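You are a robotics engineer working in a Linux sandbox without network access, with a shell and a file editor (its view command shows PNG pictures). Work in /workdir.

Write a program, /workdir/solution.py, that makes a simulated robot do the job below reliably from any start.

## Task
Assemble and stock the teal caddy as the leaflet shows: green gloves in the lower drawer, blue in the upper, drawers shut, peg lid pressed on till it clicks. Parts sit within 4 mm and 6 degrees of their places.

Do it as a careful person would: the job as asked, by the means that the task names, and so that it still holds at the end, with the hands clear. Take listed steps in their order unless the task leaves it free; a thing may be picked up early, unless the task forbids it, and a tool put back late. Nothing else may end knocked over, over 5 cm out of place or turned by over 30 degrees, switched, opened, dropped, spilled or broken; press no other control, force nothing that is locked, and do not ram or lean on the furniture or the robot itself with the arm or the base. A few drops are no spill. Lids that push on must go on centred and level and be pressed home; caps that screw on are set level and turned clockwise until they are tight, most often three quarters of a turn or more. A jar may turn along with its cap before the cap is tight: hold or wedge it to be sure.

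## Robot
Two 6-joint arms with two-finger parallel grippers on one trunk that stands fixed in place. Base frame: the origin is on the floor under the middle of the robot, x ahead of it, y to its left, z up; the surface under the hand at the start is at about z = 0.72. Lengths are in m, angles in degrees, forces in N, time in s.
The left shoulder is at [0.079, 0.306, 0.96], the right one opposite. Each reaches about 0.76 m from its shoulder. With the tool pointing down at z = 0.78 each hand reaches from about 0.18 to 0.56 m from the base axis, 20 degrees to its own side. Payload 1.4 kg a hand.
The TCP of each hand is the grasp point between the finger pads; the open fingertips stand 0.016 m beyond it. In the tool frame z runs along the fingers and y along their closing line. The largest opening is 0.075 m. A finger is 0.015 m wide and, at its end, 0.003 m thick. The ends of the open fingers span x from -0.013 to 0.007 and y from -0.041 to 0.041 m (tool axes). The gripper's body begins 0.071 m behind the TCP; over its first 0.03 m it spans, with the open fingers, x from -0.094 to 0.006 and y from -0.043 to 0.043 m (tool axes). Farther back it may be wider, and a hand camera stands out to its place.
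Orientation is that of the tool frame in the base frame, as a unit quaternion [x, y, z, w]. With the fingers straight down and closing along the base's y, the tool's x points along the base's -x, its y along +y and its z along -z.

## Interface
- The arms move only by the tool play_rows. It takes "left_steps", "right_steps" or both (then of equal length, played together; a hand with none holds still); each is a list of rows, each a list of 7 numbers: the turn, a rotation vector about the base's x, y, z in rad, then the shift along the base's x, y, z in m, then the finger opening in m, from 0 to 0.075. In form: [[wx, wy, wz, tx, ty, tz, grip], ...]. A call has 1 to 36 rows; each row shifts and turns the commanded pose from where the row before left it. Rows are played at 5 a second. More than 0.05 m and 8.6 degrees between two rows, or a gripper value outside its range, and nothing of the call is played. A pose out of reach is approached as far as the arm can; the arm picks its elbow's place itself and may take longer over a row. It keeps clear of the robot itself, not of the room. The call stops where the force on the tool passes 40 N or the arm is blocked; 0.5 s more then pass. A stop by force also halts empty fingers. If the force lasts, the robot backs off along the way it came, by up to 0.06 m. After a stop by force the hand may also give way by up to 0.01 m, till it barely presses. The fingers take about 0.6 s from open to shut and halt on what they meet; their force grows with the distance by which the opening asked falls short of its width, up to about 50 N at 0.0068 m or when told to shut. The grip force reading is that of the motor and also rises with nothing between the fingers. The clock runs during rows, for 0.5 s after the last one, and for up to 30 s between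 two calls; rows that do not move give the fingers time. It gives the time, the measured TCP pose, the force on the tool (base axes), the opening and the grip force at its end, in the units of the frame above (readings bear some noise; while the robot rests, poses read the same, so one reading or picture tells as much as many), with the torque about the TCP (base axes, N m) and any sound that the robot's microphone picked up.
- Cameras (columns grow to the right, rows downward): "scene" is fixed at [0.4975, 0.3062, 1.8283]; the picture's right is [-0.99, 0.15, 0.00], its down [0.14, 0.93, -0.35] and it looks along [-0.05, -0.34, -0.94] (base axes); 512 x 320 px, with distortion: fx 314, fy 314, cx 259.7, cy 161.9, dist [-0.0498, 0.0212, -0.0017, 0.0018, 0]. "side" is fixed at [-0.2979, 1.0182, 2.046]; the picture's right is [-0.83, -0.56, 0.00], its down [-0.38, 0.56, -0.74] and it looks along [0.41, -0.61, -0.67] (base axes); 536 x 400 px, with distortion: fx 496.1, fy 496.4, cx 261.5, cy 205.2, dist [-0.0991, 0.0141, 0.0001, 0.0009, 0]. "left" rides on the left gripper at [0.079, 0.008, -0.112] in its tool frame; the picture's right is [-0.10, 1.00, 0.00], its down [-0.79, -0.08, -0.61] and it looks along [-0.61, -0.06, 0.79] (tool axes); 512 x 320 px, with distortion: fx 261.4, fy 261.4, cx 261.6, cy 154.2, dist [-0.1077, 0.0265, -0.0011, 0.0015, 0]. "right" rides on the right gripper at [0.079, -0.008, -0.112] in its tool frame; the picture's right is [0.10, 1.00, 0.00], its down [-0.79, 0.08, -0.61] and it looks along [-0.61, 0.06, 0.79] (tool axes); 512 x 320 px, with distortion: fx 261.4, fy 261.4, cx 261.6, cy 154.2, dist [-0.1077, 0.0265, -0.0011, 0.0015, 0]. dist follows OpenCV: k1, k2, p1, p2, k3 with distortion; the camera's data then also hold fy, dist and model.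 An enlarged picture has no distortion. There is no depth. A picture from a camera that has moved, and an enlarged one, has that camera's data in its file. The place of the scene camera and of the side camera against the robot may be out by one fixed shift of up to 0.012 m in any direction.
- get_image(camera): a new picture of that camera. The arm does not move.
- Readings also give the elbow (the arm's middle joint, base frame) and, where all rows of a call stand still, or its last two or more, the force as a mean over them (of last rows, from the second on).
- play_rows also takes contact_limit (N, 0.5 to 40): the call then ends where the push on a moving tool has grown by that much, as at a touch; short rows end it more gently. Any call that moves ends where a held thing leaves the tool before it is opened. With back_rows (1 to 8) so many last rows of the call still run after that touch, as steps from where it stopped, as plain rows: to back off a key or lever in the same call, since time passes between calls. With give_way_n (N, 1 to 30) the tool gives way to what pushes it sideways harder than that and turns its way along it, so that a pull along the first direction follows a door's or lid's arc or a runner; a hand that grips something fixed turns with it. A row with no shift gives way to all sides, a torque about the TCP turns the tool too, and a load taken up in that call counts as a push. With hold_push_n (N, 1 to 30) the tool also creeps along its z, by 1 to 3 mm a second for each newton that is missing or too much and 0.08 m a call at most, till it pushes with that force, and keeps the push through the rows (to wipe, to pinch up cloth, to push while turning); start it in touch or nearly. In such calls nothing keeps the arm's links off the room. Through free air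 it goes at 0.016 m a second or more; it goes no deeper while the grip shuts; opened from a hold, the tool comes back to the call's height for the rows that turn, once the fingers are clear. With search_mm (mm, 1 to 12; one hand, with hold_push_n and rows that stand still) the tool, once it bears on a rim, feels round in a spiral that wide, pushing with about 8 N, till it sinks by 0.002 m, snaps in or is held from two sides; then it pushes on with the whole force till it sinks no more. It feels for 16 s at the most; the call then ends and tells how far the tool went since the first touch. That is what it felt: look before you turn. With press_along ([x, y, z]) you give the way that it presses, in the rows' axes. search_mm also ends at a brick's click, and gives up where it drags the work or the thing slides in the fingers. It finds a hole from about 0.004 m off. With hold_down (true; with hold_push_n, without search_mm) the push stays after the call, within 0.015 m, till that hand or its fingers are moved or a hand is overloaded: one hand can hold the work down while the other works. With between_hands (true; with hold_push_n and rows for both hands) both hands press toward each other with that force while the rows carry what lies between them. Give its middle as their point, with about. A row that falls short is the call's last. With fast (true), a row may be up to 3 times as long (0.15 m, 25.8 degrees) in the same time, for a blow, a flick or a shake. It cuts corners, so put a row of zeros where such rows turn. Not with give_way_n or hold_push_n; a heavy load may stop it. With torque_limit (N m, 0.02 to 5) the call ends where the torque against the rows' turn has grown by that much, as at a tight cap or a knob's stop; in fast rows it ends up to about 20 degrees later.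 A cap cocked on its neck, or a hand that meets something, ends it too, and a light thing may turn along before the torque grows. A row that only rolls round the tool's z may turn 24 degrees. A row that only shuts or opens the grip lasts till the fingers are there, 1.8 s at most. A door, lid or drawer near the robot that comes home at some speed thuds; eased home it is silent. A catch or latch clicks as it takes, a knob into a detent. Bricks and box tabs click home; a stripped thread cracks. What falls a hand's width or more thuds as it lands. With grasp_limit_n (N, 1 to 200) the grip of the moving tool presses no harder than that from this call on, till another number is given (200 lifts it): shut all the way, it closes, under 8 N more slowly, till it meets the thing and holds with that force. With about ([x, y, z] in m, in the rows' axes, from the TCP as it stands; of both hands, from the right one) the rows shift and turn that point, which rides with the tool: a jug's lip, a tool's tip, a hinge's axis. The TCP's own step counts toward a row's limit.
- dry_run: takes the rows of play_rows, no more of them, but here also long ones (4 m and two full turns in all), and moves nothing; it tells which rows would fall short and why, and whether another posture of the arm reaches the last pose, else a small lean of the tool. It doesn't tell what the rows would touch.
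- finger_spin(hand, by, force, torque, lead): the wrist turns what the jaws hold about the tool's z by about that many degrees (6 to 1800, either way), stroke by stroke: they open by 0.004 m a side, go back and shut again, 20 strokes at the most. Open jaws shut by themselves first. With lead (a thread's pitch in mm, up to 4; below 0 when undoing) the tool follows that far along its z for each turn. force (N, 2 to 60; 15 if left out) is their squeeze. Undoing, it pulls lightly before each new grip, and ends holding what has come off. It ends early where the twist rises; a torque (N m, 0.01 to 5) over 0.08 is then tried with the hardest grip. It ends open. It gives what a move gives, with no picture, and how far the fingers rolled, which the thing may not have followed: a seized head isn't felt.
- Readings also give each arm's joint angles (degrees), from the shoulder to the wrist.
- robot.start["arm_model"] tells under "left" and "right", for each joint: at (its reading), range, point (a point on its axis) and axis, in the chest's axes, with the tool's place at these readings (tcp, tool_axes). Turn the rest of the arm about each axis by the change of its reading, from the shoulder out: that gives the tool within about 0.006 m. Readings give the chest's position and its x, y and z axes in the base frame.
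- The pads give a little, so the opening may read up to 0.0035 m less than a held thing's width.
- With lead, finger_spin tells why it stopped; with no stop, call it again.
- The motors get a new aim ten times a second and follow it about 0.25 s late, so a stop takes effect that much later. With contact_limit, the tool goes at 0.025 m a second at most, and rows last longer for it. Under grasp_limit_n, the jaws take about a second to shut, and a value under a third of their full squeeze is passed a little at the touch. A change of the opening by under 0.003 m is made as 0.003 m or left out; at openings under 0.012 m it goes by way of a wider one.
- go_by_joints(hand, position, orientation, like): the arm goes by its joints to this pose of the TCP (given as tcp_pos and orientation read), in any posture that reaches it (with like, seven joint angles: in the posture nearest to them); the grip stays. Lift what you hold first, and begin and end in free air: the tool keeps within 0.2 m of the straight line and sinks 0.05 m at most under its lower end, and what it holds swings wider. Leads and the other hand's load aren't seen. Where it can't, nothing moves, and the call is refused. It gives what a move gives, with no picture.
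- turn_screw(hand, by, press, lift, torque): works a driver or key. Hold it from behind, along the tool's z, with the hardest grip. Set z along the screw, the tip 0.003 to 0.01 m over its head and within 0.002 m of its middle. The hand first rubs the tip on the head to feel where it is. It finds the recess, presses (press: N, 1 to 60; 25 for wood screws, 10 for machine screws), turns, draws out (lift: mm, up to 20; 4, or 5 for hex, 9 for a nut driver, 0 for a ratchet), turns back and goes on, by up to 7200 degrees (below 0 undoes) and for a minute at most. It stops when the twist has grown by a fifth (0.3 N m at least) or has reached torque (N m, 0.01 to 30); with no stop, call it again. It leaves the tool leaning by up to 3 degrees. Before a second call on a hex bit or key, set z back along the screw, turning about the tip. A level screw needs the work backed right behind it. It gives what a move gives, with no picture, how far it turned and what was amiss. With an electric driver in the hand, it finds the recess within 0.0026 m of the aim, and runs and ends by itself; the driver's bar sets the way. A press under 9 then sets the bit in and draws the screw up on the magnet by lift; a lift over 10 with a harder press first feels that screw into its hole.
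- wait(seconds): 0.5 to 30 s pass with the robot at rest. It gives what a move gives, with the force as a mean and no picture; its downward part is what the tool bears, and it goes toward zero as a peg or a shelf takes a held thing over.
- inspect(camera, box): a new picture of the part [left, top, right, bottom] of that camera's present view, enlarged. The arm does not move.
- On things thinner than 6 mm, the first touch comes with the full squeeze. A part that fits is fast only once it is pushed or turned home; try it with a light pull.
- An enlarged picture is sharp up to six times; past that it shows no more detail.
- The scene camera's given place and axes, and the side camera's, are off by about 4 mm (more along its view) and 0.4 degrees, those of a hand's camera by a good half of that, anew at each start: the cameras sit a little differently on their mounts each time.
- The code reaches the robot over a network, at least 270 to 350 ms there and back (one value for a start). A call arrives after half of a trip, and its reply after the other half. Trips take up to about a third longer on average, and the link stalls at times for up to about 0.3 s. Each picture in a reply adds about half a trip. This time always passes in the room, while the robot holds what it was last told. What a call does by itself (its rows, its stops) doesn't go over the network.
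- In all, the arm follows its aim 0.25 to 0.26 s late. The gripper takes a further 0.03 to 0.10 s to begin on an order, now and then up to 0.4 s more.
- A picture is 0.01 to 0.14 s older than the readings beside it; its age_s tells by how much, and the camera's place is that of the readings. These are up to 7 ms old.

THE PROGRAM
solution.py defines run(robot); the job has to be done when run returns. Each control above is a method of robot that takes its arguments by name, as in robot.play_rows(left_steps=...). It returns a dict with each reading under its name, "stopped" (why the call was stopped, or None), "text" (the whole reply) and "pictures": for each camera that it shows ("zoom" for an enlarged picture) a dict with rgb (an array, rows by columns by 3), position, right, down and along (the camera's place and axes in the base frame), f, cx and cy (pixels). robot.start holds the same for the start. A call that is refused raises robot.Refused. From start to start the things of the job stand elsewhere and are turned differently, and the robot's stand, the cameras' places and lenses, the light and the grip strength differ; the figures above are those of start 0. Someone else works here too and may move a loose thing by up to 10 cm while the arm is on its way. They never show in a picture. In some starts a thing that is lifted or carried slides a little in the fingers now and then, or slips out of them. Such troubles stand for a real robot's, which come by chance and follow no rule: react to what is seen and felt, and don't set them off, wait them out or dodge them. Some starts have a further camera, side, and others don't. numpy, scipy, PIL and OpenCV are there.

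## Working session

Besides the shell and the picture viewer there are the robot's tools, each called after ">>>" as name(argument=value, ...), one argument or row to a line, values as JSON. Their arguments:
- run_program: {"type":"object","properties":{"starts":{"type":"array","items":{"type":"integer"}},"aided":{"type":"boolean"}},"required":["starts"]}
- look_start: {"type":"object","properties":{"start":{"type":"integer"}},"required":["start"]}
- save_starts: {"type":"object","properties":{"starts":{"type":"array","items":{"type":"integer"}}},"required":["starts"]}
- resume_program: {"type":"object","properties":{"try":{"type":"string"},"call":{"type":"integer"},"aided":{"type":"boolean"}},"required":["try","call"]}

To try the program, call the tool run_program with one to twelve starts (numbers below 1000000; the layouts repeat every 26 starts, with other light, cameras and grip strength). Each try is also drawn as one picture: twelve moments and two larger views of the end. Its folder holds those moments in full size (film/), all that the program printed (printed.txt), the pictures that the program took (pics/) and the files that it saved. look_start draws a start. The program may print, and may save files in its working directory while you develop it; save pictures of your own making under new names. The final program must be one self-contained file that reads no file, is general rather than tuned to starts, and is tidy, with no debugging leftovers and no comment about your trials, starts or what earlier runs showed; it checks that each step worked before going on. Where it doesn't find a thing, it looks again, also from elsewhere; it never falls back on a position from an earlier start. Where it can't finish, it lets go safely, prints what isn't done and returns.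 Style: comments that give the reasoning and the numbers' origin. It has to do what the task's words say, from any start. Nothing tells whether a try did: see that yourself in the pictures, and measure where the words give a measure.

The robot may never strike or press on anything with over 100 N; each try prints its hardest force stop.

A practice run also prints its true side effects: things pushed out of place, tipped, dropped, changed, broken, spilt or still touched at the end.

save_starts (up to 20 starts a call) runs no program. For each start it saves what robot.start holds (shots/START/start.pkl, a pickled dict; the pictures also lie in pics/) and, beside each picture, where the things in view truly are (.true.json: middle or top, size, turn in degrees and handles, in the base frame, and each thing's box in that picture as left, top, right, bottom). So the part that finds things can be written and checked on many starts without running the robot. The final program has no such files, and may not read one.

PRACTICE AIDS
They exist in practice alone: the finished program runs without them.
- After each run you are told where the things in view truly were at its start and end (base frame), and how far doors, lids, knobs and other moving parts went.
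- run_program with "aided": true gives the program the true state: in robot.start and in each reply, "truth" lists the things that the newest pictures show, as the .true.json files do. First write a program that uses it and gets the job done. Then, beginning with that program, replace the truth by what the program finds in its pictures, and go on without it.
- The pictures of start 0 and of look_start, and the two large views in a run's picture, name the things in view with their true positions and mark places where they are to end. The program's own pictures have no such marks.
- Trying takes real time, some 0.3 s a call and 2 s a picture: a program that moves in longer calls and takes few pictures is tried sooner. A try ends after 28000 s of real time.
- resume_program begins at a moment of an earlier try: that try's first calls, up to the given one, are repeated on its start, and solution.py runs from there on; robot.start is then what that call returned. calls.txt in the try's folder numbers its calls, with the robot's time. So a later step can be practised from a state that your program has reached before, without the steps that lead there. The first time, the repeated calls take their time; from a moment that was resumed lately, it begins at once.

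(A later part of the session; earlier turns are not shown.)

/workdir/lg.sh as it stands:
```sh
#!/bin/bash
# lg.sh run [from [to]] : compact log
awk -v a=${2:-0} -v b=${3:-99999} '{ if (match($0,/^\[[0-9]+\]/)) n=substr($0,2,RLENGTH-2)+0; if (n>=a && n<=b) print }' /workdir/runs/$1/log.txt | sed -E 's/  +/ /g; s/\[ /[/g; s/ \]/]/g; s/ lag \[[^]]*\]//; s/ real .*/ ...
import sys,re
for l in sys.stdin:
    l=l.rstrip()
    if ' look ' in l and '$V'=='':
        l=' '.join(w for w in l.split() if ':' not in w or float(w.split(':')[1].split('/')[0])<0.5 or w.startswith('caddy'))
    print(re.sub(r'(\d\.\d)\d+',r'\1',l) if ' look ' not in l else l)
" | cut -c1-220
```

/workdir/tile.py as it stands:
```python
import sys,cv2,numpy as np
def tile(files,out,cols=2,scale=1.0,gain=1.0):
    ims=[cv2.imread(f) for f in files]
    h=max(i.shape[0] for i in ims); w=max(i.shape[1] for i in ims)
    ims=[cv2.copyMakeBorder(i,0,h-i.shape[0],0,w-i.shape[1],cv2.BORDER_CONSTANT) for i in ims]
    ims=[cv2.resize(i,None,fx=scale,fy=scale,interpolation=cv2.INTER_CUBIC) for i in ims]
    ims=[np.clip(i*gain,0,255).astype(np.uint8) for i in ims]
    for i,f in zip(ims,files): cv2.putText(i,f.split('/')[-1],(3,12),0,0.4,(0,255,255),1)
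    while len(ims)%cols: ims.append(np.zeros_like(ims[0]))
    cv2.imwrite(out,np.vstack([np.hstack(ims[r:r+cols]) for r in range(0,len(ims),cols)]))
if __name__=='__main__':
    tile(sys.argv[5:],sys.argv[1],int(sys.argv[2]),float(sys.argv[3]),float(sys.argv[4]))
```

```bash
cd /workdir && grep -h reconsider runs/029_*/log.txt | awk '{print $3,$4,$5, ($5>$4+0.12 && $5>0.58)?"TAKEN":""}' | sort | awk '{k=$1; n[k]++; if($4=="TAKEN") print} END{for(k in n) print k,n[k]}'; for s in 104 106 116; do echo == $s; V=1 ./lg.sh 029_start$s | grep -A1 "reconsider caddy" | head -24; done; cat /tmp/w1.py off.py
```

```text
brown 0.40 0.79 TAKEN
brown 0.53 0.73 TAKEN
caddy 0.36 0.78 TAKEN
caddy 0.41 0.71 TAKEN
caddy 0.54 0.71 TAKEN
pink 0.49 0.64 TAKEN
tape 2
brown 4
arms 14
lid 6
yellow 7
pink 8
caddy 31
drawer 6
green 2
== 104
[333] reconsider caddy 0.5 0.6
[333] look left hand:0.74/149 caddy:0.58/91 drawer:0.72/47 lid:0.77/150 short:0.72/20 tape:0.61/176
--
[405] reconsider caddy 0.5 0.6
[405] reconsider arms 0.5 0.5
--
[407] reconsider caddy 0.5 0.6
[407] reconsider arms 0.5 0.5
--
[409] reconsider caddy 0.5 0.6
[409] reconsider arms 0.5 0.5
--
[422] reconsider caddy 0.4 0.7
[422] look right hand:0.75/161 caddy:0.71/98 red:0.79/60 tape:0.91/39 lid:0.70/149 short:0.68/14 pink:0.62/100
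--
[435] reconsider caddy 0.3 0.7
[435] look right hand:0.83/168 caddy:0.78/61 tape:0.82/134 lid:0.81/137 pink:0.53/43
== 106
[342] reconsider caddy 0.5 0.5
[342] reconsider tape 0.5 0.5
--
[357] reconsider caddy 0.5 0.5
[357] look right hand:0.65/148 caddy:0.56/98 red:0.88/28 lid:0.90/72 pink:0.69/28 long:0.93/61 short:0.65/18 short:0.73/11 purple:0.76/135
--
[361] reconsider caddy 0.5 0.5
[361] look right hand:0.64/145 caddy:0.57/95 red:0.90/35 lid:0.75/42 pink:0.70/11 long:0.94/68 short:0.80/17 short:0.79/15 purple:0.76/137
--
[380] reconsider caddy 0.5 0.5
[380] look right hand:0.71/152 caddy:0.57/242 purple:0.56/28 drawer:0.56/32 lid:0.51/48 drawer:0.21/17 tape:0.72/40 long:0.83/23 short:0.80/25 short:0.67/17 yellow:0.66/71
--
[393] reconsider caddy 0.5 0.6
[393] look right hand:0.70/157 caddy:0.57/198 drawer:0.60/33 lid:0.58/62 drawer:0.16/22 long:0.82/18 short:0.86/24 yellow:0.65/77
--
[395] reconsider caddy 0.5 0.5
[395] look right hand:0.72/152 caddy:0.58/242 purple:0.60/33 drawer:0.52/29 lid:0.48/63 drawer:0.25/17 tape:0.73/42 long:0.85/23 short:0.81/25 short:0.66/17 yellow:0.64/71
--
[409] reconsider caddy 0.5 0.6
[409] look right hand:0.72/156 caddy:0.57/195 drawer:0.53/28 lid:0.47/62 drawer:0.25/21 long:0.80/16 short:0.80/24 yellow:0.70/77
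--
[411] reconsider caddy 0.5 0.5
[411] look right hand:0.72/153 caddy:0.58/238 purple:0.65/35 drawer:0.47/29 lid:0.53/62 drawer:0.23/17 tape:0.73/40 long:0.85/23 short:0.81/25 short:0.66/17 yellow:0.67/71
--
== 116
[273] reconsider caddy 0.5 0.4
[273] reconsider lid 0.4 0.5
--
[282] reconsider caddy 0.5 0.5
[282] reconsider lid 0.5 0.5
--
[285] reconsider caddy 0.5 0.5
[285] look right hand:0.72/144 caddy:0.50/279 drawer:0.55/54 yellow:0.75/15 red:0.81/43 purple:0.86/39 pink:0.62/20 lid:0.64/378
--
[388] reconsider caddy 0.5 0.5
[388] reconsider arms 0.5 0.5
--
[391] reconsider caddy 0.5 0.5
[391] reconsider arms 0.5 0.5
--
[412] reconsider caddy 0.1 0.4
[412] look right hand:0.81/170 caddy:0.11/48 tape:0.77/138 lid:0.62/152 pink:0.66/55
import sys; sys.path.insert(0,'/workdir')
from off import *
for n in map(int,sys.argv[1:]):
    job=make_job(n); job.origin=job.caddy.world()[:3,3]
    def slide(place): job.caddy.local=place; print(' slide',(place[:2,3]-job.origin[:2])*1000,heading(place))
    job.slide=slide; job.look=lambda *a:None; job.use=lambda *a:None
    def travel(arm,T): job.view_=T
    job.travel=travel
    for step in STEPS[:9]:
        if not job.done or step.kind in('short','drawer'): job.arrange(step)
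        v,f=job.plan(step); part=f.part
        if f.WATCHED:
            poses = [job.caddy.world() @ f.seat @ T for T in (f.last, shift(0, 0, 70) @ f.offsets[0], *f.offsets[:2])]
            job.watcher=None; t=time.time()
            try: job.watch(f.arm, part, poses[-1], [T @ f.grasp for T in [shift(0, 0, 60) @ part.world()] + poses]); print(n,step.name,round(v,2),'view',job.view_[:3,3]*1000,round(time.time()-t,1))
            except ValueError: print(n,step.name,'NO VIEW')
        job.belief.put(part,f.seat,job.caddy,spreads(1,1)); job.done.append(part)
"""Offline: a Job with things at their true places for a stand (planner tests)."""
import sys; sys.path.insert(0,'/workdir')
from dev import *
import types
ns={'__name__':'sol'}; exec(compile(open('/workdir/solution.py').read(),'/workdir/solution.py','exec'),ns)
os.makedirs('/tmp/rp',exist_ok=True); os.chdir('/tmp/rp')
ns['note']=lambda *a,out=False: print(*[f'{x:.2f}' if isinstance(x,(float,np.floating)) else x for x in a])
globals().update({k:v for k,v in ns.items() if k[:2]!='__'})
STANDS={0:(620,-260),1:(620,-310),2:(670,-360),5:(620,-210),6:(670,-310),7:(670,-210),12:(570,-210),13:(620,-360),18:(570,-260)}
LAY=dict(caddy=[(-5,193)],long=[(0,0)],short=[(-165,56),(-165,98),(-165,140)],drawer=[(5,403),(5,530)],green=[(-190,535)],blue=[(-190,440)],tape=[(-215,360)],
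         pink=[(-140,-125)],red=[(-140,-45)],brown=[(-225,5)],yellow=[(-225,-60)],purple=[(-225,-130)],lid=[(5,-100)])
def make_job(n):
    start=pickle.load(open(f'/workdir/shots/{n}/start.pkl','rb'))
    job=Job(types.SimpleNamespace(start=start)); x0,y0=STANDS[n]
    P=lambda x,y: shift(x0+x,y0+y,724)
    job.tray.local=P(-90,205); lay={k:list(v) for k,v in LAY.items()}
    for t in list(job.missing):
        t.local=P(*lay[t.kind].pop()); job.things.append(t); job.missing.remove(t)
        if t.kind+'_holder' in SHAPES:
            h=job.new(t.kind+'_holder'); h.local=t.local.copy(); job.things.append(h)
    return job
```

```bash
cd /workdir && python3 tile.py v/a.png 2 1 1 runs/029_start104/o422_right.jpg runs/029_start104/o435_right.jpg runs/029_start116/o412_right.jpg runs/029_start116/o285_right.jpg; ./lg.sh 029_start116 400 430 | cut -c1-170
```

```text
[400] r tcp [605.4 -42.7 836.3] F [0.1, -0.3, -0.2] op 23.9
[401] look right caddy:0.70/97 lid:0.23/92
[401] at [-2.2 -1.3 5.7 -0.3 0.5 0.1] in hand [-3.2 0.0 0.2 -0.2 0.1 0.2] off [-8 4 2] tilt 1
[402] r tcp [604.9 -41.6 835.6] F [0.3, 0.6, 0.1] op 23.9
[403] reconsider pink 0.5 0.6
[403] look right caddy:0.72/97 lid:0.19/91
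[403] at [-1.6 0.4 4.7 0.2 0.1 0.2] in hand [-3.2 0.0 0.4 -0.2 0.1 0.3] off [-8 4 2] tilt 1
[404] r tcp [606.9 -44.7 836.2] F [-0.3, 0.3, -1.5] op 23.9
[405] look right caddy:0.67/96 lid:0.21/92
[405] at [0.6 -2.9 5.1 -0.1 -0.2 -0.3] in hand [-3.2 0.0 0.4 -0.2 -0.1 0.3] off [-7 4 1] tilt 0
[406] r tcp [606.3 -41.0 838.6] F [1.9, 0.7, -2.1] op 23.9
[407] reconsider pink 0.5 0.6
[407] look right caddy:0.63/100 lid:0.23/92
[407] at [0.0 -0.6 7.3 -0.1 0.3 -0.1] in hand [-3.3 0.0 0.6 -0.2 0.2 0.3] off [-9 6 2] tilt 0
[408] r tcp [606.4 -39.5 832.8] F [-1.0, -0.9, -0.3] op 23.9
[409] reconsider pink 0.5 0.6
[409] look right caddy:0.68/96 lid:0.23/91
[409] at [2.5 1.8 2.3 0.2 -0.6 0.4] in hand [-3.4 0.0 1.0 -0.2 -0.0 0.3] off [-8 6 2] tilt 1
[410] r tcp [607.7 -38.9 834.5] F [-0.8, 0.5, 0.9] op 28.9
[411] r tcp [611.7 -35.8 877.2] F [-0.9, -0.5, -1.0] op 28.9
[412] reconsider caddy 0.1 0.4
[412] look right caddy:0.11/48
[412] check the pink bottle [-0.4 0.2 1.8 0.2 -0.6 -0.0] 0.6/55 off [-12 4 1] tilt 0
[412] checkpoint end
[412] route top 960.0 ease 1.0
[413] r tcp [199.1 -451.7 961.2] F [0.5, 0.5, 0.0] op 28.9
```

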